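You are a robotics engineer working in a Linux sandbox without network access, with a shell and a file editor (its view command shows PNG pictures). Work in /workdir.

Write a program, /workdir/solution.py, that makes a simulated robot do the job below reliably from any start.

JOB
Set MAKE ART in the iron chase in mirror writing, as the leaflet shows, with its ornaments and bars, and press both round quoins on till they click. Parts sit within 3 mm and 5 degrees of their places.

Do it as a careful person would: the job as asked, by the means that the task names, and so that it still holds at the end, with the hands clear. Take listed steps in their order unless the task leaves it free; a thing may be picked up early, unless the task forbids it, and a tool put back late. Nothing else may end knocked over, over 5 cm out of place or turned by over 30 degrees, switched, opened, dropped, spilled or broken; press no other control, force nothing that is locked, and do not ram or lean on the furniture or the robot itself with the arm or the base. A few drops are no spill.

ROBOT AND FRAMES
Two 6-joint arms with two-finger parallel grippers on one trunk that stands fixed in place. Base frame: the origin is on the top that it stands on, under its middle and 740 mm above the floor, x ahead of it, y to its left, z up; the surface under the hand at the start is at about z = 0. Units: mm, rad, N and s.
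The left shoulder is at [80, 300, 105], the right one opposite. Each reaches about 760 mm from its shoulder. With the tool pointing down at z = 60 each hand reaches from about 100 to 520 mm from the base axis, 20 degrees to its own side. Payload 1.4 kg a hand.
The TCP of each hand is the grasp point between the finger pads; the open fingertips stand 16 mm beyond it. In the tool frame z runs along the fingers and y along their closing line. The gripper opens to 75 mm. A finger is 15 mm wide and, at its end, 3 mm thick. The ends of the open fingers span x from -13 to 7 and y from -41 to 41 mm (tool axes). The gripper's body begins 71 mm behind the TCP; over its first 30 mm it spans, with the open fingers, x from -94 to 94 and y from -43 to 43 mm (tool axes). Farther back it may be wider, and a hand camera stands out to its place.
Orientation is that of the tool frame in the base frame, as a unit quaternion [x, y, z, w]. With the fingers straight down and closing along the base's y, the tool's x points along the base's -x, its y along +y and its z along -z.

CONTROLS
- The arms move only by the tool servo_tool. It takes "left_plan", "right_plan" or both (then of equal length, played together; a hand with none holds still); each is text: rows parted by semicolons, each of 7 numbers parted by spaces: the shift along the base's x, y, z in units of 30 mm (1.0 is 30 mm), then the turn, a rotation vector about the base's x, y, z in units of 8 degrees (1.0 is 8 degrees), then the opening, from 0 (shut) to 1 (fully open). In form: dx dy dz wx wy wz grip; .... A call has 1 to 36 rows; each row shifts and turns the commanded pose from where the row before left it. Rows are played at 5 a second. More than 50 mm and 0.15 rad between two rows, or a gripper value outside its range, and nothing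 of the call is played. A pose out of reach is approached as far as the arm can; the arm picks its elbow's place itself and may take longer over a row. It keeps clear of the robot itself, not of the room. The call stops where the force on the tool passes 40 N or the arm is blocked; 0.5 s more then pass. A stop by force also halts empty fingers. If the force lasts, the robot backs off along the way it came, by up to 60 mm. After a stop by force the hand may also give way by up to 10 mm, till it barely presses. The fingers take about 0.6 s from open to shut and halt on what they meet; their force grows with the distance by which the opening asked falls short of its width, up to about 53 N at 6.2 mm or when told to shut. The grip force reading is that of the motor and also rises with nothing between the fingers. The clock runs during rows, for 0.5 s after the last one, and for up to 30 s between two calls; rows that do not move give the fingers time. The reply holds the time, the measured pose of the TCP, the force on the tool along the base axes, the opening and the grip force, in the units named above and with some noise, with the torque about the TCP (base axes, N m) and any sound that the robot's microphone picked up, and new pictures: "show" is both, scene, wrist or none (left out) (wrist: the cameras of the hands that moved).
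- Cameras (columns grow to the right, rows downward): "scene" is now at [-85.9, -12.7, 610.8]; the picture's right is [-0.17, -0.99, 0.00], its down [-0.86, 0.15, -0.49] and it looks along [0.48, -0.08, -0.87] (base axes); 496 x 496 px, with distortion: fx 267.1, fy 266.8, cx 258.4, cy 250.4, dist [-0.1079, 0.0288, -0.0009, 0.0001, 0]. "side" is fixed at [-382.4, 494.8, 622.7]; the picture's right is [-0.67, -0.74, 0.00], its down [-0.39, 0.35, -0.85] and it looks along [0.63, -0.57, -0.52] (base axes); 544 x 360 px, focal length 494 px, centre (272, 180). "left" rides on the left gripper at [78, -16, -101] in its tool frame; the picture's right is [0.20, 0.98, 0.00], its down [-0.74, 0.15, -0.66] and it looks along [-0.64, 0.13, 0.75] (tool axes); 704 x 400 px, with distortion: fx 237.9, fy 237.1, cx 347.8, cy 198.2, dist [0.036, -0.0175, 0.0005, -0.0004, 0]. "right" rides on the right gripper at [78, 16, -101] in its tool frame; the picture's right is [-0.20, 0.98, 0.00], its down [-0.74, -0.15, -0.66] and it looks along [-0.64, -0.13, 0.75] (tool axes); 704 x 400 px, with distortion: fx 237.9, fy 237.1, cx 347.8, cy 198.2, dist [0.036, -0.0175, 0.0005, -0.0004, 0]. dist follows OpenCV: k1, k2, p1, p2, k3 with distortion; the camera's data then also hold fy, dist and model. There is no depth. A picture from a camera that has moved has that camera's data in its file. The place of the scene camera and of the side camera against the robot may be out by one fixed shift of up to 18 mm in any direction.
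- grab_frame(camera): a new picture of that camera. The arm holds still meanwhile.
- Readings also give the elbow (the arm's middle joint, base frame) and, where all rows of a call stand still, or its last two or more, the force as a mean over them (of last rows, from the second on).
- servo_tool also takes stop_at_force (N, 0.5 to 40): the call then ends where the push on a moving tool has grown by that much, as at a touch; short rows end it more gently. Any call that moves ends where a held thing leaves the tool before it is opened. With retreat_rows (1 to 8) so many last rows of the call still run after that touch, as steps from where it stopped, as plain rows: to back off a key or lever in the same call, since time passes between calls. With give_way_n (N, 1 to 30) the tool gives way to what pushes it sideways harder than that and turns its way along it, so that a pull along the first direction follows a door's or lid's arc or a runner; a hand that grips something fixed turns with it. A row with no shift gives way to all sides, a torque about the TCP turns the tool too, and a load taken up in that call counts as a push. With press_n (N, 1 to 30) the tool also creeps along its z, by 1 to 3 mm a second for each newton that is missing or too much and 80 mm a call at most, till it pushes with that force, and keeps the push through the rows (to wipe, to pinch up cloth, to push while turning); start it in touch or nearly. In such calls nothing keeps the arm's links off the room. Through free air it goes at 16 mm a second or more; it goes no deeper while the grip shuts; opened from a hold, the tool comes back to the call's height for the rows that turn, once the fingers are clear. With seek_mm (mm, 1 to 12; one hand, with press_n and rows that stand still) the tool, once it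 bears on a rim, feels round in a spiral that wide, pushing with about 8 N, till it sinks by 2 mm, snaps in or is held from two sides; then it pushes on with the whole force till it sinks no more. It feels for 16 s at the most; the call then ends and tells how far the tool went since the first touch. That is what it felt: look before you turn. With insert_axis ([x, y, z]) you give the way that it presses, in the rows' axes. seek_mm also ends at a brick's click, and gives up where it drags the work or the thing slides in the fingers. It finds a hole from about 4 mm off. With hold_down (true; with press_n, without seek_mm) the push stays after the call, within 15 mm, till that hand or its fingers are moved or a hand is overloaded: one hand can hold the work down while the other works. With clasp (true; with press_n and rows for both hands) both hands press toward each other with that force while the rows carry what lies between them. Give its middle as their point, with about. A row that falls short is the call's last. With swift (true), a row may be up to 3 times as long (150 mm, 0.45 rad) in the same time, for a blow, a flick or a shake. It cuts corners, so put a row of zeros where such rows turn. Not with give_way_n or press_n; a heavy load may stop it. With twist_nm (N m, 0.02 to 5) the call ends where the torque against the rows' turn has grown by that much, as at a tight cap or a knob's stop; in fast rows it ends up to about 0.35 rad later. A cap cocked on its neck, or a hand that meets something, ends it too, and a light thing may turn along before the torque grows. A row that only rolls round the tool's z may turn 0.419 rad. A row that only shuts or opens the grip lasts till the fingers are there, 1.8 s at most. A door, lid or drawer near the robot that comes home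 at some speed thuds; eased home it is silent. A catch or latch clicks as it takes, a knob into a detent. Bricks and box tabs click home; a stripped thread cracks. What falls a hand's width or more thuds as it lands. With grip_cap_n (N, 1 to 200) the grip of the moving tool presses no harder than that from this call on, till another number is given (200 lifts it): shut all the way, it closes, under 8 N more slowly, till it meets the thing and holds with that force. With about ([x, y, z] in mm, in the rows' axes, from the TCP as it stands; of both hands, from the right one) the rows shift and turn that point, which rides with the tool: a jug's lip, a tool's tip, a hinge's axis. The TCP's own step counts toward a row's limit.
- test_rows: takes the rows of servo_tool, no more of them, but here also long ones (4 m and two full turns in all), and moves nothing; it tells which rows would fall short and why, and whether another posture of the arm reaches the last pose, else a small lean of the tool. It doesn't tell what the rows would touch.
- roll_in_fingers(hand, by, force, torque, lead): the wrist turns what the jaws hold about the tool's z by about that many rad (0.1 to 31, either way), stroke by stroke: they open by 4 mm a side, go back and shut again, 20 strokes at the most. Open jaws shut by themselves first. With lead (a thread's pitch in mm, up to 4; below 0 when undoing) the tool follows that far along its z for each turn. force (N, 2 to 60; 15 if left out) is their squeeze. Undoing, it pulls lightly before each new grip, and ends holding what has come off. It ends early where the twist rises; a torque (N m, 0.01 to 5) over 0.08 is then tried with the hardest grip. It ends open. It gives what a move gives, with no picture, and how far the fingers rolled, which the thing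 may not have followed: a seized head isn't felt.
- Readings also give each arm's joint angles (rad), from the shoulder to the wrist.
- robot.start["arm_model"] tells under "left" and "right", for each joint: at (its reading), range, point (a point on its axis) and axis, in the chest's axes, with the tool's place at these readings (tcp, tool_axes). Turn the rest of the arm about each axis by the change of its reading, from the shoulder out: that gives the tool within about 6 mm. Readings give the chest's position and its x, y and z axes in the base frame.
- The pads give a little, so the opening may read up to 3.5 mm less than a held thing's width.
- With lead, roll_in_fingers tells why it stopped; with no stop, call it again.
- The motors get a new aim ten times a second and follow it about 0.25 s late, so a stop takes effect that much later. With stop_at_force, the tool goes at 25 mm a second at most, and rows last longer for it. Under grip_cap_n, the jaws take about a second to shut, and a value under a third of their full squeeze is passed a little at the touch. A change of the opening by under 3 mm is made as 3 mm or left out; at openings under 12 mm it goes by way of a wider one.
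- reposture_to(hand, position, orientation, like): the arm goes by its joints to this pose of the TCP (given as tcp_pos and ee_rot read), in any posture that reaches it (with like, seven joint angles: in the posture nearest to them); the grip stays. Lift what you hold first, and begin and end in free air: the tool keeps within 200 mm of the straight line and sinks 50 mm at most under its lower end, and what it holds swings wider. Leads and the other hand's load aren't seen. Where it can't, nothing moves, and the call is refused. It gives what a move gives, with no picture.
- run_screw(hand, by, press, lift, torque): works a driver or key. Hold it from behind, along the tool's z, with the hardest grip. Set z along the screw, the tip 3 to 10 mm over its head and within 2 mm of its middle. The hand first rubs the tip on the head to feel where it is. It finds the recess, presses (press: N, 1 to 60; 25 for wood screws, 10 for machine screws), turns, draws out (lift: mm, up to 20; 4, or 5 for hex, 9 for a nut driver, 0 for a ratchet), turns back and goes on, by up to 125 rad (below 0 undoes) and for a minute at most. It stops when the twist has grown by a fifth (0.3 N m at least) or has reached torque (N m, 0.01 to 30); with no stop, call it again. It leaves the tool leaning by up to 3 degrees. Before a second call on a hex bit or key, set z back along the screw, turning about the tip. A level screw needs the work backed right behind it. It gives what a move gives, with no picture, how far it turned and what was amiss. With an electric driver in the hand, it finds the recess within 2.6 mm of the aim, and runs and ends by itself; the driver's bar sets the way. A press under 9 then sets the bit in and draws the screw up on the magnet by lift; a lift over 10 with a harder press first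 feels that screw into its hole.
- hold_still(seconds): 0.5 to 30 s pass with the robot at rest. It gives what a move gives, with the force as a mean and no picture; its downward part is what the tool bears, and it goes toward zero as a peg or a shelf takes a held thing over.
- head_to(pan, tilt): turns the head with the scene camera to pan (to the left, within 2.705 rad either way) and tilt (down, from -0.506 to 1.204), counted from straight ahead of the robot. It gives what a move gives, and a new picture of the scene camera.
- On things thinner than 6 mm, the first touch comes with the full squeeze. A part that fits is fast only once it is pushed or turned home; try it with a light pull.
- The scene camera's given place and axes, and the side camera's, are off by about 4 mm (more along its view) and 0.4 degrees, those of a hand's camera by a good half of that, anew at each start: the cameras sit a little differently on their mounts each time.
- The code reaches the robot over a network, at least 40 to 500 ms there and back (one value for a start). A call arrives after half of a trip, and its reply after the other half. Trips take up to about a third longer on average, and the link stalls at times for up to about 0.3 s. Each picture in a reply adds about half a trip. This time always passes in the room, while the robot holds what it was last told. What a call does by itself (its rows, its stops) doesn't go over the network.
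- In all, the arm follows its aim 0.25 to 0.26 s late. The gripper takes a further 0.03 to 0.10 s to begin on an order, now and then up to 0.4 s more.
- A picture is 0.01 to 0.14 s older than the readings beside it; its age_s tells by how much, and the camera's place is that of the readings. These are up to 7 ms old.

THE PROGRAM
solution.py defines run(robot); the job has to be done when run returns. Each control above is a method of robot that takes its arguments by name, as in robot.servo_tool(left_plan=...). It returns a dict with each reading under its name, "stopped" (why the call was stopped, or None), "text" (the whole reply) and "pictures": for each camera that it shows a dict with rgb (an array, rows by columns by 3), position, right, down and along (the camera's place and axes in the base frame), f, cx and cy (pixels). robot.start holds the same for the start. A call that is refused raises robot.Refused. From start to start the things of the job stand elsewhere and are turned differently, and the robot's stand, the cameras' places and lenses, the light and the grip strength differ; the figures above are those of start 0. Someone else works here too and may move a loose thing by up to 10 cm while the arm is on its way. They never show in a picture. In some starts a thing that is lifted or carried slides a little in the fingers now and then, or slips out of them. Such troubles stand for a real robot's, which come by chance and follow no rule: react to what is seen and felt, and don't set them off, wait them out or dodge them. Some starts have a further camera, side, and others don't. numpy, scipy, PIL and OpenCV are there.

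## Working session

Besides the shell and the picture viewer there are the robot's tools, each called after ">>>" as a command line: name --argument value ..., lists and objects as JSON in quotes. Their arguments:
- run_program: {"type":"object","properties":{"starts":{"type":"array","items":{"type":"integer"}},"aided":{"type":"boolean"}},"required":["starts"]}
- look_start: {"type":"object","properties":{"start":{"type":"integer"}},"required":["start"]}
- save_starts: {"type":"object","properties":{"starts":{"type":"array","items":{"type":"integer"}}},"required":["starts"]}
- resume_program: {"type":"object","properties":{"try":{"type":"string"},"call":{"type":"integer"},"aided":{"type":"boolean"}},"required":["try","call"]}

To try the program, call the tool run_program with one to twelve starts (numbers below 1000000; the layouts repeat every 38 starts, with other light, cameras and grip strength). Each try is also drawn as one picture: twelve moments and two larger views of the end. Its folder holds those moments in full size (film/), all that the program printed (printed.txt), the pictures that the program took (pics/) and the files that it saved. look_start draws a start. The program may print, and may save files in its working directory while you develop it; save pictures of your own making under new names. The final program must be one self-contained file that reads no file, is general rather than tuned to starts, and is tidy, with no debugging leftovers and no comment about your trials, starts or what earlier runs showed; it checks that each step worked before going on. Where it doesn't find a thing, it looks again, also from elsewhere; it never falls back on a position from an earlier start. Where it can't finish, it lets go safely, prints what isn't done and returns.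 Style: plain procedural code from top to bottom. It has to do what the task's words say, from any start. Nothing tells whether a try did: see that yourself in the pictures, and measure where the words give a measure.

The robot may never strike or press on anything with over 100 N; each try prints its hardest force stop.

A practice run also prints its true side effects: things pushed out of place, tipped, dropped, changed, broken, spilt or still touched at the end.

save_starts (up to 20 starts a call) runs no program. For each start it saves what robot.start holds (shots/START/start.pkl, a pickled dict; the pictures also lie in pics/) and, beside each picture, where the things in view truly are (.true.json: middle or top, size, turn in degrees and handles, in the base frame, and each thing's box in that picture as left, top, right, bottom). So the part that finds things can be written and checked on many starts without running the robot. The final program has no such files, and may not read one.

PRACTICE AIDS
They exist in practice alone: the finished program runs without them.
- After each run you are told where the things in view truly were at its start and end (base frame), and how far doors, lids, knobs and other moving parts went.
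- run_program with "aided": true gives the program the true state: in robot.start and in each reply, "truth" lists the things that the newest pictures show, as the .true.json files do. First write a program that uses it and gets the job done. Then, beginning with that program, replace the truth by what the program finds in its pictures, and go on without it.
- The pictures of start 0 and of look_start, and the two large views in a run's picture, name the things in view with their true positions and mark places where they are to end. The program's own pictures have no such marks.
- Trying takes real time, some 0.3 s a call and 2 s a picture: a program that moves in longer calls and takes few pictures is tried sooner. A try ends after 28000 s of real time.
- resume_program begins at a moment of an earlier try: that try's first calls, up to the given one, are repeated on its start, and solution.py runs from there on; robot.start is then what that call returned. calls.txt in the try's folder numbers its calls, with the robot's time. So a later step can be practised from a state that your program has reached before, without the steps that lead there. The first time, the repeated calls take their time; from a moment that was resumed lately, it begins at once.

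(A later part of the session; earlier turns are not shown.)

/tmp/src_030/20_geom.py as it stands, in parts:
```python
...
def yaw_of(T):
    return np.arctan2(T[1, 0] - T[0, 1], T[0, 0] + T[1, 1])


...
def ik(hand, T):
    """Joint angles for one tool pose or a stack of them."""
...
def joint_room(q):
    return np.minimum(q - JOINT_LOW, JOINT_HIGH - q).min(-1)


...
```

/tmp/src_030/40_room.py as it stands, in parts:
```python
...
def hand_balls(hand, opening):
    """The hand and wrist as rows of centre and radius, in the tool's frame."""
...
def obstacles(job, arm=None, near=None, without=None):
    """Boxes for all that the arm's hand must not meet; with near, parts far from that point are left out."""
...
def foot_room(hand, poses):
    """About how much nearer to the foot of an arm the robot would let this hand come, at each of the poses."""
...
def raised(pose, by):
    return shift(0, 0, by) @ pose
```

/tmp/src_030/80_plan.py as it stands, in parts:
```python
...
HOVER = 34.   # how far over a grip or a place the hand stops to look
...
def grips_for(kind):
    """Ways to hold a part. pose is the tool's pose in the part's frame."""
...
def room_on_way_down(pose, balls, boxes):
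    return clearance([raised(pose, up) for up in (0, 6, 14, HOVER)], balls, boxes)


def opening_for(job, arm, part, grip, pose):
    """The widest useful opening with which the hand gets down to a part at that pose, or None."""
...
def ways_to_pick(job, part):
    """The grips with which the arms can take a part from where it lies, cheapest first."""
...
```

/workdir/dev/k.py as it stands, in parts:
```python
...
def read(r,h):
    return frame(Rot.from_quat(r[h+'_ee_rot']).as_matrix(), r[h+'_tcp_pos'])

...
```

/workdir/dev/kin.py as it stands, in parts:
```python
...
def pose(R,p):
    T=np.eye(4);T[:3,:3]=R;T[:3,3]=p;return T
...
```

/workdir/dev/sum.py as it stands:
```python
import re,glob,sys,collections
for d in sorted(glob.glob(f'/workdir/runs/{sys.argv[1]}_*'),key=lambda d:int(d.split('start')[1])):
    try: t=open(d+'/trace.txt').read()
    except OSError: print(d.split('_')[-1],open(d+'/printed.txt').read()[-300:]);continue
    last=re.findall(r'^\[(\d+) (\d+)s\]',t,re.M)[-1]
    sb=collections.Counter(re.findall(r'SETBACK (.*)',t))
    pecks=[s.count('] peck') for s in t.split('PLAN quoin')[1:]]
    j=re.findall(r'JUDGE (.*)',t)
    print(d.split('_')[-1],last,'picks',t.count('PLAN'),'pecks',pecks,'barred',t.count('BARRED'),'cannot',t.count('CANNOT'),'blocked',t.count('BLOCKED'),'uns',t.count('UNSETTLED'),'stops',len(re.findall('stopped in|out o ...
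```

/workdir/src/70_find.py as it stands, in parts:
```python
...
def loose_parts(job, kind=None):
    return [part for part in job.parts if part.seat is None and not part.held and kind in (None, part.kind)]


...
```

>>> run_program --starts '[20,8,35,39,40,41,47,49,51,55,64,67]' --aided true

```text
start 20: the program ran to its end; ended at 1539 s after 1119 calls; force stops 0; side effects: none; picture: runs/032_start20/film.png
truly, at the start (base frame, mm): iron chase middle [220.0, -63.0, 8.0], turned -133.0 degrees; letter m block middle [440.0, 357.0, 12.0], turned -72.0 degrees; letter a block middle [481.0, 116.0, 12.0], turned -179.0 degrees; letter k block middle [231.0, 214.0, 12.0], turned 62.0 degrees; letter e block middle [111.0, 77.0, 12.0], turned 45.0 degrees; diamond ornament block middle [471.0, 243.0, 12.0], turned -173.0 degrees; letter a block middle [620.0, 66.0, 12.0], turned -98.0 degrees; letter r block middle [380.0, 21.0, 12.0], turned 4.0 degrees; letter t block middle [314.0, 276.0, 12.0], turned -14.0 degrees; tree ornament block middle [372.0, 159.0, 12.0], turned 172.0 degrees; long spacing bar middle [214.0, -247.0, 7.0], turned 42.0 degrees; long spacing bar middle [-59.0, -205.0, 7.0], turned -160.0 degrees; side bar middle [313.0, -147.0, 7.0], turned 48.0 degrees; round quoin middle [122.0, -381.0, 10.0], turned 131.0 degrees; round quoin middle [77.0, -144.0, 10.0], turned 8.0 degrees; leaflet middle [432.0, -239.0, 133.0], turned -138.0 degrees
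truly, at the end (base frame, mm): iron chase middle [220.0, -63.0, 8.0], turned -133.0 degrees; letter m block middle [208.0, -146.0, 17.0], turned -133.0 degrees; letter a block middle [234.0, -119.0, 17.0], turned -133.0 degrees; letter k block middle [257.0, -95.0, 17.0], turned -133.0 degrees; letter e block middle [277.0, -72.0, 17.0], turned -133.0 degrees; diamond ornament block middle [160.0, -115.0, 17.0], turned -133.0 degrees; letter a block middle [179.0, -96.0, 17.0], turned -133.0 degrees; letter r block middle [201.0, -72.0, 17.0], turned -133.0 degrees; letter t block middle [222.0, -49.0, 17.0], turned -133.0 degrees; tree ornament block middle [239.0, -31.0, 17.0], turned -133.0 degrees; long spacing bar middle [180.0, -54.0, 12.0], turned 47.0 degrees; long spacing bar middle [221.0, -92.0, 12.0], turned -133.0 degrees; side bar middle [268.0, -33.0, 12.0], turned -44.0 degrees; round quoin middle [122.0, -381.0, 10.0], turned 131.0 degrees; round quoin middle [281.0, -17.0, 15.0], turned -6.0 degrees; leaflet middle [432.0, -244.0, 133.0], turned -136.0 degrees
Trying again: found no way to take the quoin
Trying again: found no way to take the quoin
Trying again: found no way to take the quoin
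Trying again: found no way to take the quoin
Trying again: found no way to take the quoin
Trying again: found no way to take the quoin
Trying again: found no way to take the quoin
Trying again: found no way to take the quoin
Trying again: found no way to take the quoin
Trying again: found no way to take the quoin
Trying again: found no way to take the quoin
Trying again: found no way to take the quoin
Trying again: found no way to take the quoin
Trying again: found no way to take the quoin
Trying again: found no way to take the quoin
Trying again: found no way to take the quoin
Trying again: found no way to take the quoin
Trying again: found no way to take the quoin
Trying again: found no way to take the quoin
Trying again: found no way to take the quoin
Trying again: found no way to take the quoin
Trying again: found no way to take the quoin
Trying again: found no way to take the quoin
Trying again: found no way to take the quoin
Trying again: found no way to take the quoin
Stopped: too many setbacks
Not done: the quoin of place 14

start 8: the program ran to its end; ended at 1373 s after 819 calls; force stops 0; side effects: none; picture: runs/032_start8/film.png
truly, at the start (base frame, mm): iron chase middle [349.0, -140.0, 8.0], turned -90.0 degrees; letter m block middle [227.0, 9.0, 12.0], turned -155.0 degrees; letter a block middle [89.0, 140.0, 12.0], turned -33.0 degrees; letter k block middle [484.0, 233.0, 12.0], turned -88.0 degrees; letter e block middle [411.0, 137.0, 12.0], turned 102.0 degrees; diamond ornament block middle [476.0, 132.0, 12.0], turned -101.0 degrees; letter a block middle [99.0, 52.0, 12.0], turned -55.0 degrees; letter r block middle [316.0, 43.0, 12.0], turned 31.0 degrees; letter t block middle [406.0, 47.0, 12.0], turned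 -104.0 degrees; tree ornament block middle [271.0, 115.0, 12.0], turned 115.0 degrees; long spacing bar middle [137.0, -152.0, 7.0], turned -21.0 degrees; long spacing bar middle [481.0, -368.0, 7.0], turned 102.0 degrees; side bar middle [409.0, -344.0, 7.0], turned -86.0 degrees; round quoin middle [262.0, -273.0, 10.0], turned 88.0 degrees; round quoin middle [176.0, -316.0, 10.0], turned -177.0 degrees; ink tin middle [684.0, 320.0, 28.0], turned 0.0 degrees
truly, at the end (base frame, mm): iron chase middle [349.0, -140.0, 8.0], turned -90.0 degrees; letter m block middle [398.0, -209.0, 17.0], turned -90.0 degrees; letter a block middle [342.0, -192.0, 17.0], turned -90.0 degrees; letter k block middle [398.0, -138.0, 17.0], turned -90.0 degrees; letter e block middle [398.0, -108.0, 17.0], turned -90.0 degrees; diamond ornament block middle [342.0, -219.0, 17.0], turned 90.0 degrees; letter a block middle [398.0, -172.0, 17.0], turned -90.0 degrees; letter r block middle [342.0, -159.0, 17.0], turned -90.0 degrees; letter t block middle [342.0, -128.0, 17.0], turned -90.0 degrees; tree ornament block middle [342.0, -103.0, 17.0], turned -90.0 degrees; long spacing bar middle [370.0, -161.0, 12.0], turned 90.0 degrees; long spacing bar middle [314.0, -160.0, 12.0], turned -90.0 degrees; side bar middle [364.0, -85.0, 12.0], turned 179.0 degrees; round quoin middle [363.0, -65.0, 15.0], turned -93.0 degrees; round quoin middle [292.0, -160.0, 15.0], turned -137.0 degrees
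Trying again: lost sight of the M
The form is set and both quoins have clicked.

start 35: the program ran to its end; ended at 1242 s after 714 calls; force stops 0; side effects: none; picture: runs/032_start35/film.png
truly, at the start (base frame, mm): iron chase middle [347.0, -2.0, 8.0], turned -87.0 degrees; letter m block middle [236.0, 170.0, 12.0], turned 24.0 degrees; letter a block middle [520.0, 245.0, 12.0], turned -1.0 degrees; letter k block middle [358.0, 182.0, 12.0], turned -27.0 degrees; letter e block middle [448.0, 193.0, 12.0], turned 31.0 degrees; diamond ornament block middle [113.0, -54.0, 12.0], turned -114.0 degrees; letter a block middle [374.0, 380.0, 12.0], turned 60.0 degrees; letter r block middle [500.0, 72.0, 12.0], turned -123.0 degrees; letter t block middle [343.0, 300.0, 12.0], turned 18.0 degrees; tree ornament block middle [187.0, -22.0, 12.0], turned 67.0 degrees; long spacing bar middle [198.0, -285.0, 7.0], turned -125.0 degrees; long spacing bar middle [348.0, -311.0, 7.0], turned -36.0 degrees; side bar middle [462.0, -245.0, 7.0], turned 93.0 degrees; round quoin middle [117.0, -118.0, 10.0], turned 5.0 degrees; round quoin middle [335.0, -202.0, 10.0], turned 10.0 degrees; ink tin middle [699.0, 320.0, 28.0], turned 0.0 degrees
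truly, at the end (base frame, mm): iron chase middle [347.0, -2.0, 8.0], turned -87.0 degrees; letter m block middle [400.0, -68.0, 17.0], turned -87.0 degrees; letter a block middle [343.0, -55.0, 17.0], turned -87.0 degrees; letter k block middle [396.0, 3.0, 17.0], turned -87.0 degrees; letter e block middle [394.0, 33.0, 17.0], turned -87.0 degrees; diamond ornament block middle [345.0, -81.0, 17.0], turned -87.0 degrees; letter a block middle [398.0, -31.0, 17.0], turned -87.0 degrees; letter r block middle [341.0, -22.0, 17.0], turned -87.0 degrees; letter t block middle [340.0, 9.0, 17.0], turned -87.0 degrees; tree ornament block middle [338.0, 34.0, 17.0], turned -87.0 degrees; long spacing bar middle [313.0, -25.0, 12.0], turned -87.0 degrees; long spacing bar middle [369.0, -21.0, 12.0], turned 93.0 degrees; side bar middle [359.0, 53.0, 12.0], turned -177.0 degrees; round quoin middle [357.0, 74.0, 15.0], turned 107.0 degrees; round quoin middle [292.0, -26.0, 15.0], turned -96.0 degrees
The form is set and both quoins have clicked.

start 39: the program ran to its end; ended at 1481 s after 767 calls; force stops 0; side effects: none; picture: runs/032_start39/film.png
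truly, at the start (base frame, mm): iron chase middle [323.0, 288.0, 8.0], turned 89.0 degrees; letter m block middle [355.0, 531.0, 12.0], turned -114.0 degrees; letter a block middle [421.0, 672.0, 12.0], turned -171.0 degrees; letter k block middle [163.0, 510.0, 12.0], turned -175.0 degrees; letter e block middle [276.0, 587.0, 12.0], turned 7.0 degrees; letter a block middle [394.0, 436.0, 12.0], turned -175.0 degrees; letter r block middle [190.0, 334.0, 12.0], turned 120.0 degrees; letter t block middle [304.0, 470.0, 12.0], turned 104.0 degrees; tree ornament block middle [439.0, 527.0, 12.0], turned 153.0 degrees; long spacing bar middle [399.0, -37.0, 7.0], turned 136.0 degrees; long spacing bar middle [196.0, 108.0, 7.0], turned -79.0 degrees; side bar middle [387.0, 93.0, 7.0], turned -102.0 degrees; round quoin middle [174.0, 257.0, 10.0], turned 129.0 degrees; round quoin middle [85.0, -45.0, 10.0], turned 158.0 degrees
truly, at the end (base frame, mm): iron chase middle [323.0, 288.0, 8.0], turned 89.0 degrees; letter m block middle [275.0, 358.0, 17.0], turned 89.0 degrees; letter a block middle [331.0, 340.0, 17.0], turned 89.0 degrees; letter k block middle [274.0, 287.0, 17.0], turned 89.0 degrees; letter e block middle [273.0, 256.0, 17.0], turned 89.0 degrees; diamond ornament block middle [332.0, 367.0, 17.0], turned 89.0 degrees; letter a block middle [275.0, 321.0, 17.0], turned 89.0 degrees; letter r block middle [330.0, 307.0, 17.0], turned 89.0 degrees; letter t block middle [330.0, 276.0, 17.0], turned 89.0 degrees; tree ornament block middle [329.0, 251.0, 17.0], turned 89.0 degrees; long spacing bar middle [359.0, 308.0, 12.0], turned 89.0 degrees; long spacing bar middle [302.0, 309.0, 12.0], turned -91.0 degrees; side bar middle [309.0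, 234.0, 12.0], turned -1.0 degrees; round quoin middle [380.0, 307.0, 15.0], turned 113.0 degrees; round quoin middle [308.0, 213.0, 15.0], turned -125.0 degrees; leaflet middle [586.0, 294.0, 133.0], turned -90.0 degrees
The form is set and both quoins have clicked.

start 40: the program ran to its end; ended at 1448 s after 833 calls; force stops 0; side effects: none; picture: runs/032_start40/film.png
truly, at the start (base frame, mm): iron chase middle [349.0, -40.0, 8.0], turned -90.0 degrees; letter m block middle [392.0, 131.0, 12.0], turned 113.0 degrees; letter a block middle [171.0, 225.0, 12.0], turned -74.0 degrees; letter k block middle [465.0, 167.0, 12.0], turned 22.0 degrees; letter e block middle [301.0, 362.0, 12.0], turned 144.0 degrees; diamond ornament block middle [503.0, 69.0, 12.0], turned -51.0 degrees; letter a block middle [394.0, 298.0, 12.0], turned 57.0 degrees; letter r block middle [194.0, 291.0, 12.0], turned -172.0 degrees; letter t block middle [250.0, 159.0, 12.0], turned -135.0 degrees; tree ornament block middle [202.0, 73.0, 12.0], turned 163.0 degrees; long spacing bar middle [357.0, -242.0, 7.0], turned 37.0 degrees; long spacing bar middle [148.0, -4.0, 7.0], turned -27.0 degrees; side bar middle [435.0, -359.0, 7.0], turned 86.0 degrees; round quoin middle [489.0, -108.0, 10.0], turned 102.0 degrees; round quoin middle [327.0, -420.0, 10.0], turned -53.0 degrees; ink tin middle [699.0, 320.0, 28.0], turned 0.0 degrees
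truly, at the end (base frame, mm): iron chase middle [349.0, -40.0, 8.0], turned -90.0 degrees; letter m block middle [398.0, -109.0, 17.0], turned -90.0 degrees; letter a block middle [342.0, -92.0, 17.0], turned -90.0 degrees; letter k block middle [398.0, -38.0, 17.0], turned -90.0 degrees; letter e block middle [398.0, -8.0, 17.0], turned -90.0 degrees; diamond ornament block middle [342.0, -119.0, 17.0], turned -90.0 degrees; letter a block middle [398.0, -72.0, 17.0], turned -90.0 degrees; letter r block middle [342.0, -59.0, 17.0], turned -90.0 degrees; letter t block middle [342.0, -28.0, 17.0], turned -90.0 degrees; tree ornament block middle [342.0, -3.0, 17.0], turned -90.0 degrees; long spacing bar middle [370.0, -61.0, 12.0], turned 90.0 degrees; long spacing bar middle [314.0, -61.0, 12.0], turned -90.0 degrees; side bar middle [364.0, 14.0, 12.0], turned 0.0 degrees; round quoin middle [292.0, -60.0, 15.0], turned -34.0 degrees; round quoin middle [363.0, 35.0, 15.0], turned -26.0 degrees
Trying again: lost sight of the E
The form is set and both quoins have clicked.

start 41: the program ran to its end; ended at 1753 s after 962 calls; force stops 0; side effects: none; picture: runs/032_start41/film.png
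truly, at the start (base frame, mm): iron chase middle [313.0, 120.0, 8.0], turned -6.0 degrees; letter m block middle [133.0, 421.0, 12.0], turned 54.0 degrees; letter a block middle [322.0, 306.0, 12.0], turned 92.0 degrees; letter k block middle [389.0, 465.0, 12.0], turned 143.0 degrees; letter e block middle [487.0, 182.0, 12.0], turned -19.0 degrees; diamond ornament block middle [150.0, 329.0, 12.0], turned 103.0 degrees; letter a block middle [530.0, 404.0, 12.0], turned 66.0 degrees; letter r block middle [93.0, 112.0, 12.0], turned -9.0 degrees; letter t block middle [314.0, 485.0, 12.0], turned -51.0 degrees; tree ornament block middle [477.0, 20.0, 12.0], turned 25.0 degrees; long spacing bar middle [138.0, -153.0, 7.0], turned -107.0 degrees; long spacing bar middle [416.0, -290.0, 7.0], turned 154.0 degrees; side bar middle [291.0, -71.0, 7.0], turned -163.0 degrees; round quoin middle [450.0, -125.0, 10.0], turned 109.0 degrees; round quoin middle [471.0, -56.0, 10.0], turned 78.0 degrees; leaflet middle [647.0, 65.0, 133.0], turned -91.0 degrees
truly, at the end (base frame, mm): iron chase middle [313.0, 120.0, 8.0], turned -6.0 degrees; letter m block middle [386.0, 161.0, 17.0], turned -6.0 degrees; letter a block middle [349.0, 165.0, 17.0], turned -6.0 degrees; letter k block middle [316.0, 169.0, 17.0], turned -6.0 degrees; letter e block middle [286.0, 172.0, 17.0], turned -6.0 degrees; diamond ornament block middle [390.0, 104.0, 17.0], turned -6.0 degrees; letter a block middle [364.0, 107.0, 17.0], turned -6.0 degrees; letter r block middle [331.0, 111.0, 17.0], turned -6.0 degrees; letter t block middle [300.0, 114.0, 17.0], turned -6.0 degrees; tree ornament block middle [276.0, 116.0, 17.0], turned -6.0 degrees; long spacing bar middle [335.0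, 138.0, 12.0], turned -6.0 degrees; long spacing bar middle [329.0, 82.0, 12.0], turned 174.0 degrees; side bar middle [260.0, 138.0, 12.0], turned -96.0 degrees; round quoin middle [239.0, 141.0, 15.0], turned 142.0 degrees; round quoin middle [327.0, 61.0, 15.0], turned 123.0 degrees
Trying again: lost sight of the chase
The form is set and both quoins have clicked.

start 47: the program ran to its end; ended at 1274 s after 741 calls; force stops 0; side effects: none; picture: runs/032_start47/film.png
truly, at the start (base frame, mm): iron chase middle [349.0, -40.0, 8.0], turned -90.0 degrees; letter m block middle [194.0, 56.0, 12.0], turned -72.0 degrees; letter a block middle [361.0, 284.0, 12.0], turned -24.0 degrees; letter k block middle [475.0, 172.0, 12.0], turned 21.0 degrees; letter e block middle [543.0, 282.0, 12.0], turned 10.0 degrees; diamond ornament block middle [322.0, 377.0, 12.0], turned 79.0 degrees; letter a block middle [310.0, 150.0, 12.0], turned -32.0 degrees; letter r block middle [271.0, 249.0, 12.0], turned -128.0 degrees; letter t block middle [184.0, 379.0, 12.0], turned -76.0 degrees; tree ornament block middle [204.0, -39.0, 12.0], turned 27.0 degrees; long spacing bar middle [374.0, -302.0, 7.0], turned 61.0 degrees; long spacing bar middle [289.0, -300.0, 7.0], turned -88.0 degrees; side bar middle [249.0, -247.0, 7.0], turned -82.0 degrees; round quoin middle [474.0, -49.0, 10.0], turned -132.0 degrees; round quoin middle [462.0, -201.0, 10.0], turned -101.0 degrees; ink tin middle [699.0, 320.0, 28.0], turned 0.0 degrees
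truly, at the end (base frame, mm): iron chase middle [349.0, -40.0, 8.0], turned -90.0 degrees; letter m block middle [398.0, -109.0, 17.0], turned -90.0 degrees; letter a block middle [342.0, -92.0, 17.0], turned -90.0 degrees; letter k block middle [398.0, -38.0, 17.0], turned -90.0 degrees; letter e block middle [398.0, -7.0, 17.0], turned -90.0 degrees; diamond ornament block middle [342.0, -119.0, 17.0], turned -90.0 degrees; letter a block middle [398.0, -72.0, 17.0], turned -90.0 degrees; letter r block middle [342.0, -59.0, 17.0], turned -90.0 degrees; letter t block middle [342.0, -28.0, 17.0], turned -90.0 degrees; tree ornament block middle [342.0, -3.0, 17.0], turned -90.0 degrees; long spacing bar middle [370.0, -61.0, 12.0], turned 90.0 degrees; long spacing bar middle [314.0, -61.0, 12.0], turned 90.0 degrees; side bar middle [364.0, 14.0, 12.0], turned 0.0 degrees; round quoin middle [363.0, 36.0, 15.0], turned -93.0 degrees; round quoin middle [292.0, -60.0, 15.0], turned 141.0 degrees
The form is set and both quoins have clicked.

start 49: the program ran to its end; ended at 1433 s after 758 calls; force stops 0; side effects: none; picture: runs/032_start49/film.png
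truly, at the start (base frame, mm): iron chase middle [320.0, 36.0, 8.0], turned -135.0 degrees; letter m block middle [348.0, 232.0, 12.0], turned 28.0 degrees; letter a block middle [485.0, 282.0, 12.0], turned 43.0 degrees; letter k block middle [519.0, 227.0, 12.0], turned -11.0 degrees; letter e block middle [553.0, 164.0, 12.0], turned 64.0 degrees; diamond ornament block middle [401.0, 183.0, 12.0], turned 2.0 degrees; letter a block middle [501.0, 377.0, 12.0], turned 65.0 degrees; letter r block middle [258.0, 203.0, 12.0], turned -121.0 degrees; letter t block middle [669.0, 292.0, 12.0], turned 103.0 degrees; tree ornament block middle [615.0, 122.0, 12.0], turned 56.0 degrees; long spacing bar middle [57.0, -75.0, 7.0], turned -112.0 degrees; long spacing bar middle [141.0, -150.0, 7.0], turned -110.0 degrees; side bar middle [221.0, -318.0, 7.0], turned -28.0 degrees; round quoin middle [223.0, -241.0, 10.0], turned 120.0 degrees; round quoin middle [351.0, -104.0, 10.0], turned 33.0 degrees; leaflet middle [526.0, -140.0, 133.0], turned -129.0 degrees
truly, at the end (base frame, mm): iron chase middle [321.0, 36.0, 8.0], turned -135.0 degrees; letter m block middle [307.0, -47.0, 17.0], turned -135.0 degrees; letter a block middle [279.0, 4.0, 17.0], turned -135.0 degrees; letter k block middle [356.0, 3.0, 17.0], turned -135.0 degrees; letter e block middle [378.0, 25.0, 17.0], turned -135.0 degrees; diamond ornament block middle [260.0, -15.0, 17.0], turned -135.0 degrees; letter a block middle [333.0, -21.0, 17.0], turned -135.0 degrees; letter r block middle [302.0, 28.0, 17.0], turned -135.0 degrees; letter t block middle [324.0, 50.0, 17.0], turned -135.0 degrees; tree ornament block middle [341.0, 67.0, 17.0], turned -135.0 degrees; long spacing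 bar middle [281.0, 47.0, 12.0], turned 45.0 degrees; long spacing bar middle [321.0, 7.0, 12.0], turned 45.0 degrees; side bar middle [370.0, 65.0, 12.0], turned -46.0 degrees; round quoin middle [266.0, 62.0, 15.0], turned 9.0 degrees; round quoin middle [384.0, 80.0, 15.0], turned -33.0 degrees; leaflet middle [526.0, -140.0, 133.0], turned -129.0 degrees
The form is set and both quoins have clicked.

start 51: the program ran to its end; ended at 1906 s after 1133 calls; force stops 0; side effects: none; picture: runs/032_start51/film.png
truly, at the start (base frame, mm): iron chase middle [184.0, -72.0, 8.0], turned -164.0 degrees; letter m block middle [368.0, 339.0, 12.0], turned -153.0 degrees; letter a block middle [219.0, 295.0, 12.0], turned 109.0 degrees; letter k block middle [509.0, 307.0, 12.0], turned -115.0 degrees; letter e block middle [277.0, 228.0, 12.0], turned 66.0 degrees; diamond ornament block middle [308.0, 126.0, 12.0], turned -141.0 degrees; letter a block middle [220.0, 381.0, 12.0], turned -94.0 degrees; letter r block middle [448.0, 101.0, 12.0], turned -15.0 degrees; letter t block middle [177.0, 123.0, 12.0], turned -12.0 degrees; tree ornament block middle [286.0, 320.0, 12.0], turned 25.0 degrees; long spacing bar middle [403.0, -178.0, 7.0], turned -10.0 degrees; long spacing bar middle [460.0, 10.0, 7.0], turned 155.0 degrees; side bar middle [412.0, -342.0, 7.0], turned 167.0 degrees; round quoin middle [285.0, -261.0, 10.0], turned 111.0 degrees; round quoin middle [461.0, -63.0, 10.0], turned 32.0 degrees; ink tin middle [699.0, 320.0, 28.0], turned 0.0 degrees
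truly, at the end (base frame, mm): iron chase middle [184.0, -72.0, 8.0], turned -164.0 degrees; letter m block middle [132.0, -138.0, 17.0], turned -164.0 degrees; letter a block middle [167.0, -128.0, 17.0], turned -164.0 degrees; letter k block middle [200.0, -118.0, 17.0], turned -164.0 degrees; letter e block middle [229.0, -110.0, 17.0], turned -164.0 degrees; diamond ornament block middle [107.0, -87.0, 17.0], turned -164.0 degrees; letter a block middle [132.0, -79.0, 17.0], turned -164.0 degrees; letter r block middle [164.0, -70.0, 17.0], turned -164.0 degrees; letter t block middle [194.0, -62.0, 17.0], turned -164.0 degrees; tree ornament block middle [218.0, -55.0, 17.0], turned -164.0 degrees; long spacing bar middle [155.0, -44.0, 12.0], turned 16.0 degrees; long spacing bar middle [170.0, -98.0, 12.0], turned 16.0 degrees; side bar middle [241.0, -71.0, 12.0], turned -74.0 degrees; round quoin middle [261.0, -64.0, 15.0], turned -144.0 degrees; round quoin middle [149.0, -23.0, 15.0], turned -150.0 degrees
Trying again: the fingers met something beside the A
Trying again: lost sight of the long bar
Trying again: the side bar does not go down into the chase
The form is set and both quoins have clicked.

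start 55: the program ran to its end; ended at 1493 s after 765 calls; force stops 0; side effects: none; picture: runs/032_start55/film.png
truly, at the start (base frame, mm): iron chase middle [365.0, -277.0, 8.0], turned 100.0 degrees; letter m block middle [123.0, -112.0, 12.0], turned -177.0 degrees; letter a block middle [474.0, -78.0, 12.0], turned -113.0 degrees; letter k block middle [335.0, -534.0, 12.0], turned 163.0 degrees; letter e block middle [305.0, -71.0, 12.0], turned 157.0 degrees; diamond ornament block middle [202.0, -308.0, 12.0], turned 16.0 degrees; letter a block middle [172.0, -43.0, 12.0], turned 0.0 degrees; letter r block middle [145.0, -417.0, 12.0], turned -169.0 degrees; letter t block middle [299.0, 57.0, 12.0], turned -133.0 degrees; tree ornament block middle [216.0, 47.0, 12.0], turned -86.0 degrees; long spacing bar middle [226.0, -473.0, 7.0], turned -57.0 degrees; long spacing bar middle [385.0, -711.0, 7.0], turned 5.0 degrees; side bar middle [432.0, -594.0, 7.0], turned -151.0 degrees; round quoin middle [345.0, -475.0, 10.0], turned 59.0 degrees; round quoin middle [505.0, -472.0, 10.0], turned -97.0 degrees; ink tin middle [699.0, 220.0, 28.0], turned 0.0 degrees
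truly, at the end (base frame, mm): iron chase middle [365.0, -277.0, 8.0], turned 100.0 degrees; letter m block middle [304.0, -218.0, 17.0], turned 100.0 degrees; letter a block middle [362.0, -224.0, 17.0], turned 100.0 degrees; letter k block middle [317.0, -287.0, 17.0], turned 100.0 degrees; letter e block middle [322.0, -317.0, 17.0], turned 100.0 degrees; diamond ornament block middle [358.0, -198.0, 17.0], turned 100.0 degrees; letter a block middle [311.0, -254.0, 17.0], turned 100.0 degrees; letter r block middle [368.0, -257.0, 17.0], turned 100.0 degrees; letter t block middle [374.0, -287.0, 17.0], turned 100.0 degrees; tree ornament block middle [378.0, -312.0, 17.0], turned 100.0 degrees; long spacing bar middle [340.0, -260.0, 12.0], turned 100.0 degrees; long spacing bar middle [396.0, -250.0, 12.0], turned -80.0 degrees; side bar middle [360.0, -333.0, 12.0], turned -170.0 degrees; round quoin middle [364.0, -354.0, 15.0], turned -91.0 degrees; round quoin middle [417.0, -247.0, 15.0], turned -86.0 degrees; leaflet middle [651.0, -355.0, 133.0], turned -90.0 degrees
The form is set and both quoins have clicked.

start 64: the program ran to its end; ended at 1266 s after 706 calls; force stops 0; side effects: none; picture: runs/032_start64/film.png
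truly, at the start (base frame, mm): iron chase middle [349.0, -40.0, 8.0], turned -90.0 degrees; letter m block middle [486.0, -157.0, 12.0], turned -140.0 degrees; letter a block middle [372.0, 306.0, 12.0], turned -52.0 degrees; letter k block middle [249.0, 183.0, 12.0], turned -101.0 degrees; letter e block middle [312.0, 400.0, 12.0], turned -143.0 degrees; diamond ornament block middle [111.0, 172.0, 12.0], turned 179.0 degrees; letter a block middle [405.0, 206.0, 12.0], turned -80.0 degrees; letter r block middle [247.0, 98.0, 12.0], turned 83.0 degrees; letter t block middle [147.0, -13.0, 12.0], turned -4.0 degrees; tree ornament block middle [500.0, 313.0, 12.0], turned 11.0 degrees; long spacing bar middle [337.0, -426.0, 7.0], turned -18.0 degrees; long spacing bar middle [163.0, -82.0, 7.0], turned 161.0 degrees; side bar middle [287.0, -275.0, 7.0], turned 122.0 degrees; round quoin middle [495.0, -284.0, 10.0], turned -58.0 degrees; round quoin middle [270.0, -183.0, 10.0], turned 55.0 degrees; ink tin middle [699.0, 320.0, 28.0], turned 0.0 degrees
truly, at the end (base frame, mm): iron chase middle [349.0, -40.0, 8.0], turned -90.0 degrees; letter m block middle [398.0, -109.0, 17.0], turned -90.0 degrees; letter a block middle [342.0, -92.0, 17.0], turned -90.0 degrees; letter k block middle [398.0, -38.0, 17.0], turned -90.0 degrees; letter e block middle [398.0, -8.0, 17.0], turned -90.0 degrees; diamond ornament block middle [342.0, -119.0, 17.0], turned 90.0 degrees; letter a block middle [398.0, -72.0, 17.0], turned -90.0 degrees; letter r block middle [342.0, -59.0, 17.0], turned -90.0 degrees; letter t block middle [342.0, -28.0, 17.0], turned -90.0 degrees; tree ornament block middle [342.0, -3.0, 17.0], turned -90.0 degrees; long spacing bar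 middle [370.0, -61.0, 12.0], turned 90.0 degrees; long spacing bar middle [314.0, -61.0, 12.0], turned 90.0 degrees; side bar middle [363.0, 14.0, 12.0], turned 180.0 degrees; round quoin middle [292.0, -60.0, 15.0], turned 32.0 degrees; round quoin middle [363.0, 35.0, 15.0], turned 56.0 degrees
The form is set and both quoins have clicked.

start 67: the program ran to its end; ended at 1165 s after 839 calls; force stops 0; side effects: none; picture: runs/032_start67/film.png
truly, at the start (base frame, mm): iron chase middle [305.0, -94.0, 8.0], turned -90.0 degrees; letter m block middle [79.0, -126.0, 12.0], turned -57.0 degrees; letter a block middle [372.0, 67.0, 12.0], turned 160.0 degrees; letter k block middle [129.0, -42.0, 12.0], turned -70.0 degrees; letter e block middle [153.0, 311.0, 12.0], turned -16.0 degrees; diamond ornament block middle [257.0, 78.0, 12.0], turned 173.0 degrees; letter a block middle [368.0, 184.0, 12.0], turned -75.0 degrees; letter r block middle [133.0, 168.0, 12.0], turned -86.0 degrees; letter t block middle [318.0, 325.0, 12.0], turned 75.0 degrees; tree ornament block middle [294.0, 221.0, 12.0], turned -31.0 degrees; long spacing bar middle [405.0, -225.0, 7.0], turned 5.0 degrees; long spacing bar middle [173.0, -339.0, 7.0], turned -76.0 degrees; side bar middle [362.0, -291.0, 7.0], turned -152.0 degrees; round quoin middle [163.0, -176.0, 10.0], turned -60.0 degrees; round quoin middle [310.0, -449.0, 10.0], turned 150.0 degrees; ink tin middle [634.0, 370.0, 28.0], turned 0.0 degrees
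truly, at the end (base frame, mm): iron chase middle [305.0, -94.0, 8.0], turned -90.0 degrees; letter m block middle [354.0, -163.0, 17.0], turned -90.0 degrees; letter a block middle [354.0, -126.0, 17.0], turned -90.0 degrees; letter k block middle [353.0, -92.0, 17.0], turned -90.0 degrees; letter e block middle [153.0, 311.0, 12.0], turned -16.0 degrees; diamond ornament block middle [257.0, 78.0, 12.0], turned 173.0 degrees; letter a block middle [368.0, 184.0, 12.0], turned -75.0 degrees; letter r block middle [133.0, 168.0, 12.0], turned -86.0 degrees; letter t block middle [318.0, 325.0, 12.0], turned 75.0 degrees; tree ornament block middle [294.0, 221.0, 12.0], turned -31.0 degrees; long spacing bar middle [405.0, -225.0, 7.0], turned 5.0 degrees; long spacing bar middle [173.0, -339.0, 7.0], turned -76.0 degrees; side bar middle [362.0, -291.0, 7.0], turned -152.0 degrees; round quoin middle [163.0, -176.0, 10.0], turned -60.0 degrees; round quoin middle [310.0, -449.0, 10.0], turned 150.0 degrees; ink tin middle [634.0, 370.0, 28.0], turned 0.0 degrees
Trying again: found no way to take the E
Trying again: found no way to take the E
Trying again: found no way to take the E
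Trying again: found no way to take the E
Trying again: found no way to take the E
Trying again: found no way to take the E
Trying again: found no way to take the E
Trying again: found no way to take the E
Trying again: found no way to take the E
Trying again: found no way to take the E
Trying again: found no way to take the E
Trying again: found no way to take the E
Trying again: found no way to take the E
Trying again: found no way to take the E
Trying again: found no way to take the E
Trying again: found no way to take the E
Trying again: found no way to take the E
Trying again: found no way to take the E
Trying again: found no way to take the E
Trying again: found no way to take the E
Trying again: found no way to take the E
Trying again: found no way to take the E
Trying again: found no way to take the E
Trying again: found no way to take the E
Trying again: found no way to take the E
Stopped: too many setbacks
Not done: the E of place 4
Not done: the long bar of place 5
Not done: the diamond of place 6
Not done: the A of place 7
Not done: the R of place 8
Not done: the T of place 9
Not done: the tree of place 10
Not done: the long bar of place 11
Not done: the side bar of place 12
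Not done: the quoin of place 13
Not done: the quoin of place 14
```

```bash
cd /workdir; python3 dev/sum.py 032 | cut -c1-260; python3 - <<'E'
exec(open('/workdir/dev/lib.py').read())
for run,kind,hand in (('032_start20','quoin','right'),('032_start67','E','left')):
    sts=sorted(glob.glob(f'runs/{run}/state_*.pkl'))
    for s in sts[-4:-1]:
        job=Record(**pickle.load(open(s,'rb')))
        print(s,[(p.pose[:3,3],np.degrees(yaw_of(p.pose))) for p in loose_parts(job,kind)])
    part=loose_parts(job,kind)[0];print(job.belief[:12]*1e3)
    arm=job.arms[hand];G=grips_for(kind)
    P=np.array([part.pose@g.pose for g in G])
    q=ik(hand,P)-job.belief[arm.slots];qh=ik(hand,raised(P,HOVER))-job.belief[arm.slots]
    room=np.minimum(joint_room(q),joint_room(qh));foot=foot_room(hand,P)
    for k in np.argsort(-np.minimum(room*200,foot+20))[:6]:
        B=obstacles(job,arm,P[k][:3,3],part);r=[room_on_way_down(P[k],hand_balls(hand,G[k].width+9),[b]) for b in B]
        print(k,np.degrees(yaw_of(P[k])).round(),np.degrees(np.arccos(-P[k][2,2])).round(),room[k].round(2),foot[k].round(),q[k],opening_for(job,arm,part,G[k],part.pose),np.argmin(r),np.min(r).round(1))
    print(len(ways_to_pick(job,part)))
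T=pickle.load(open('runs/032_start20/truths.pkl','rb'));last=None
for c,p,t in T:
    for x in t:
        if x['name']=='leaflet' and (x['centre'],x['yaw'])!=last: last=(x['centre'],x['yaw']);print(c,p,last)
E
```

```text
start8 ('819', '1373') picks 18 pecks [1, 1] barred 0 cannot 2 blocked 0 uns 0 stops 0 thud 0 {'lost sight of the M': 1} worst 0.54 []
start20 ('1119', '1539') picks 14 pecks [1] barred 1 cannot 0 blocked 0 uns 0 stops 0 thud 0 {'found no way to take the quoin': 25} worst 118.63 ['quoin [-95.74  70.04] yaw 0 tilt 0 z [5.0, 24.0]']
start35 ('714', '1242') picks 14 pecks [2, 1] barred 0 cannot 0 blocked 0 uns 0 stops 0 thud 0 {} worst 1.39 []
start39 ('767', '1481') picks 14 pecks [1, 1] barred 0 cannot 0 blocked 0 uns 0 stops 0 thud 0 {} worst 1.76 []
start40 ('833', '1448') picks 18 pecks [1, 1] barred 0 cannot 0 blocked 0 uns 1 stops 0 thud 0 {'lost sight of the E': 1} worst 0.54 []
start41 ('962', '1753') picks 17 pecks [1, 1, 6] barred 0 cannot 0 blocked 0 uns 0 stops 0 thud 0 {'lost sight of the chase': 1} worst 2.44 ['side bar [-0.09 -2.44] yaw 0 tilt 0 z [5.0, 19.0]']
start47 ('741', '1274') picks 14 pecks [2, 1] barred 0 cannot 0 blocked 1 uns 0 stops 0 thud 0 {} worst 0.54 []
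start49 ('758', '1433') picks 17 pecks [1, 1] barred 0 cannot 0 blocked 1 uns 0 stops 0 thud 0 {} worst 1.55 []
start51 ('1133', '1906') picks 17 pecks [1, 3] barred 1 cannot 0 blocked 3 uns 0 stops 0 thud 0 {'the fingers met something beside the A': 1, 'lost sight of the long bar': 1, 'the side bar does not go down into the chase': 1} worst 0.98 []
start55 ('765', '1492') picks 14 pecks [1, 1] barred 0 cannot 0 blocked 0 uns 0 stops 0 thud 0 {} worst 1.54 []
start64 ('706', '1266') picks 15 pecks [1, 1] barred 0 cannot 2 blocked 0 uns 0 stops 0 thud 0 {} worst 0.94 []
start67 ('839', '1165') picks 3 pecks [] barred 0 cannot 500 blocked 0 uns 0 stops 0 thud 0 {'found no way to take the E': 25} worst 423.17 ['E [-372.5 -200.8] yaw 74 tilt 0 z [0.0, 23.0]', 'long bar [110.5  79.2] yaw -85 tilt 0 z [0.0, 14.0]', 'diamond [-250.
runs/032_start20/state_1100.pkl [(array([ 104.12, -388.86,    0.78]), np.float64(109.18491595021297))]
runs/032_start20/state_1105.pkl [(array([ 104.96, -388.24,    0.76]), np.float64(-74.16117721715634))]
runs/032_start20/state_1110.pkl [(array([ 105.01, -388.44,    0.56]), np.float64(110.01878106854754))]
[ -6.38  13.     5.68  48.77   8.6  -10.    10.52   7.42  13.55  49.81 -31.4   33.43]
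78 -92.0 30.0 0.25 24.0 [-1.4   0.12  0.77 -0.45  0.14 -0.23] None 14 -11.0
79 -92.0 38.0 0.21 26.0 [-1.41  0.28  0.7  -0.39  0.16 -0.2 ] None 14 -11.0
109 -25.0 38.0 0.22 22.0 [-0.72  0.26  0.72 -0.41 -0.14  0.18] None 14 -5.4
99 -47.0 38.0 0.2 26.0 [-0.95  0.3   0.67 -0.38 -0.04  0.05] None 14 -9.9
69 -115.0 38.0 0.24 19.0 [-1.65  0.22  0.77 -0.43  0.26 -0.33] None 14 -11.0
89 -70.0 38.0 0.19 26.0 [-1.18  0.3   0.67 -0.38  0.06 -0.07] None 14 -11.0
0
runs/032_start67/state_0765.pkl [(array([145.27, 315.28,   1.68]), np.float64(-15.679520677216845))]
runs/032_start67/state_0790.pkl [(array([145.5 , 315.02,   2.5 ]), np.float64(-15.884316829451967))]
runs/032_start67/state_0815.pkl [(array([144.87, 314.97,   2.4 ]), np.float64(-15.848507427398793))]
[ 11.91   9.39  -3.21  29.49  17.01 -17.08  -1.35   9.13  -5.94  -0.42  23.69   7.  ]
13 -16.0 38.0 0.19 18.0 [-0.12  0.26  0.74 -0.37  0.08 -0.12] 62 23 9.2
12 -16.0 38.0 0.19 13.0 [-0.12  0.24  0.76 -0.38  0.09 -0.12] 62 23 12.3
27 74.0 38.0 0.22 9.0 [ 0.9   0.18  0.83 -0.42 -0.25  0.33] 42 11 9.1
25 74.0 30.0 0.25 4.0 [ 0.86  0.02  0.88 -0.46 -0.22  0.38] 42 11 5.7
11 -16.0 30.0 0.23 1.0 [-0.11  0.1   0.8  -0.42  0.07 -0.14] 51 11 2.5
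26 74.0 38.0 0.23 -2.0 [ 0.87  0.14  0.88 -0.43 -0.27  0.35] 37 11 2.8
6
1 0 ([432.0, -239.0, 133.0], -138.0)
149 29 ([432.0, -244.0, 133.0], -136.0)
```

```bash
cd /workdir && grep -A1 'would fall short' runs/032_start67/trace.txt | grep -v '^--' | cut -c1-330 | head -24; awk -F'[][ ]' '$2>=138 && $2<=151' runs/032_start20/trace.txt | grep -v 'every row\|reads' | sed 's/sd \[[^]]*\]//' | cut -c1-200
```

```text
[216 367s] TEXT test_rows ["left hand would fall short: row 15 (row 15: the arm would meet the robot's body; short by 8.0 mm and 0.0 rad; another posture of the arm reaches the last pose)"]
[216 367s]  travel left -0.7 [8, 8, 28, 28] 0
[217 367s] TEXT test_rows ["left hand would fall short: row 13 (row 13: the arm would meet the robot's body; short by 9.0 mm and 0.0 rad; another posture of the arm reaches the last pose)"]
[217 367s]  travel left -0.7 [-7, 8, 28, 28] 0
[218 367s] TEXT test_rows ["left hand would fall short: row 15 (row 15: the arm would meet the robot's body; short by 8.0 mm and 0.0 rad; another posture of the arm reaches the last pose)"]
[218 367s]  travel left -0.7 [8, 8, 28, 28] 0
[219 367s] TEXT test_rows ["left hand would fall short: row 14 (row 14: the arm would meet the robot's body; short by 8.0 mm and 0.0 rad; another posture of the arm reaches the last pose)"]
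[219 367s]  travel left -0.7 [-6, 8, 28, 28] 0
[220 367s] TEXT test_rows ["left hand would fall short: row 13 (row 13: the arm would meet the robot's body; short by 9.0 mm and 0.0 rad; another posture of the arm reaches the last pose)"]
[220 367s]  travel left -0.7 [-7, 8, 28, 28] 0
[221 367s] TEXT test_rows ["left hand would fall short: row 12, 15 (row 12: the arm would meet the robot's body; short by 31.0 mm and 0.0 rad; no clear posture reaches the last pose from here; it does with the tool turned by [-0.209, 0.052, 0.14] rad about the base axes)"]
[221 367s]  travel left -0.7 [8, 8, 28, 28] 0
[222 367s] TEXT test_rows ["left hand would fall short: row 14 (row 14: the arm would meet the robot's body; short by 8.0 mm and 0.0 rad; another posture of the arm reaches the last pose)"]
[222 367s]  travel left -0.7 [-6, 8, 28, 28] 0
[223 367s] TEXT test_rows ["left hand would fall short: row 11, 14 (row 11: the arm would meet the robot's body; short by 34.0 mm and 0.0 rad; no clear posture reaches the last pose from here; it does with the tool turned by [-0.122, 0.227, 0.087] rad about the base axes)"]
[223 367s]  travel left -0.7 [8, 8, 28, 28] 0
[224 367s] TEXT test_rows ["left hand would fall short: row 13 (row 13: the arm would meet the robot's body; short by 9.0 mm and 0.0 rad; another posture of the arm reaches the last pose)"]
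[224 367s]  travel left -0.7 [-7, 8, 28, 28] 0
[225 367s] TEXT test_rows ["left hand would fall short: row 15 (row 15: the arm would meet the robot's body; short by 8.0 mm and 0.0 rad; another posture of the arm reaches the last pose)"]
[225 367s]  travel left -0.7 [8, 8, 28, 28] 0
[226 367s] TEXT test_rows ["left hand would fall short: row 14 (row 14: the arm would meet the robot's body; short by 8.0 mm and 0.0 rad; another posture of the arm reaches the last pose)"]
[226 367s]  travel left -0.7 [-6, 8, 28, 28] 0
[227 367s] TEXT test_rows ["left hand would fall short: row 11, 14 (row 11: the arm would meet the robot's body; short by 34.0 mm and 0.0 rad; no clear posture reaches the last pose from here; it does with the tool turned by [-0.122, 0.227, 0.087] rad about the base axes)"]
[227 367s]  travel left -0.7 [8, 8, 28, 28] 0
[138 227s]   send right [ 126.5  -525.46  129.11] lag [ -4.   4.  14. -10.  12.   6.] F None open 75.1 0.0
[139 228s]   send right [ 126.49 -525.38  129.18] lag [ -3.   2.  14. -10.  11.   5.] F [0.36, 0.83, 0.56] open 75.1 0.1
[140 229s]   send right [ 126.3  -525.29  128.85] lag [-3.  3. 12. -9. 10.  5.] F [0.47, 0.69, 0.74] open 75.1 0.0
[140 229s]  look #28 right
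[141 229s]  travel right 0.04 [8, 8, 25, 17] 2
[143 238s]   send right [ 319.22 -224.64  128.33] lag [  6.   4.  11. -15. -11. -13.] F [-1.68, -1.47, -0.18] open 75.1 0.0
[144 239s]   send right [ 319.22 -224.64  128.33] lag [  6.   4.  11. -14. -10. -12.] F [-0.79, -1.09, 0.4] open 75.1 0.1
[144 239s]  look #29 right
[147 239s]  travel right 0.04 [8, 8, 23, 28] 1
[149 244s]   send right [ 237.92 -343.89  179.7 ] lag [-7. -1. -2.  6.  5.  6.] F [-1.4, 2.19, -2.07] open 75.1 0.0
[150 245s]   send right [ 237.91 -343.89  179.82] lag [-6. -1. -2.  6.  5.  6.] F [-1.06, 2.12, -1.89] open 75.1 0.0
[150 245s]  look #30 right
[150 245s]  fit side bar share 0.97 96 d [ -6.19   0.98  -0.81  -0.64   1.16 -29.84]  at [ 294.98 -155.5    -0.81] 48.51
```

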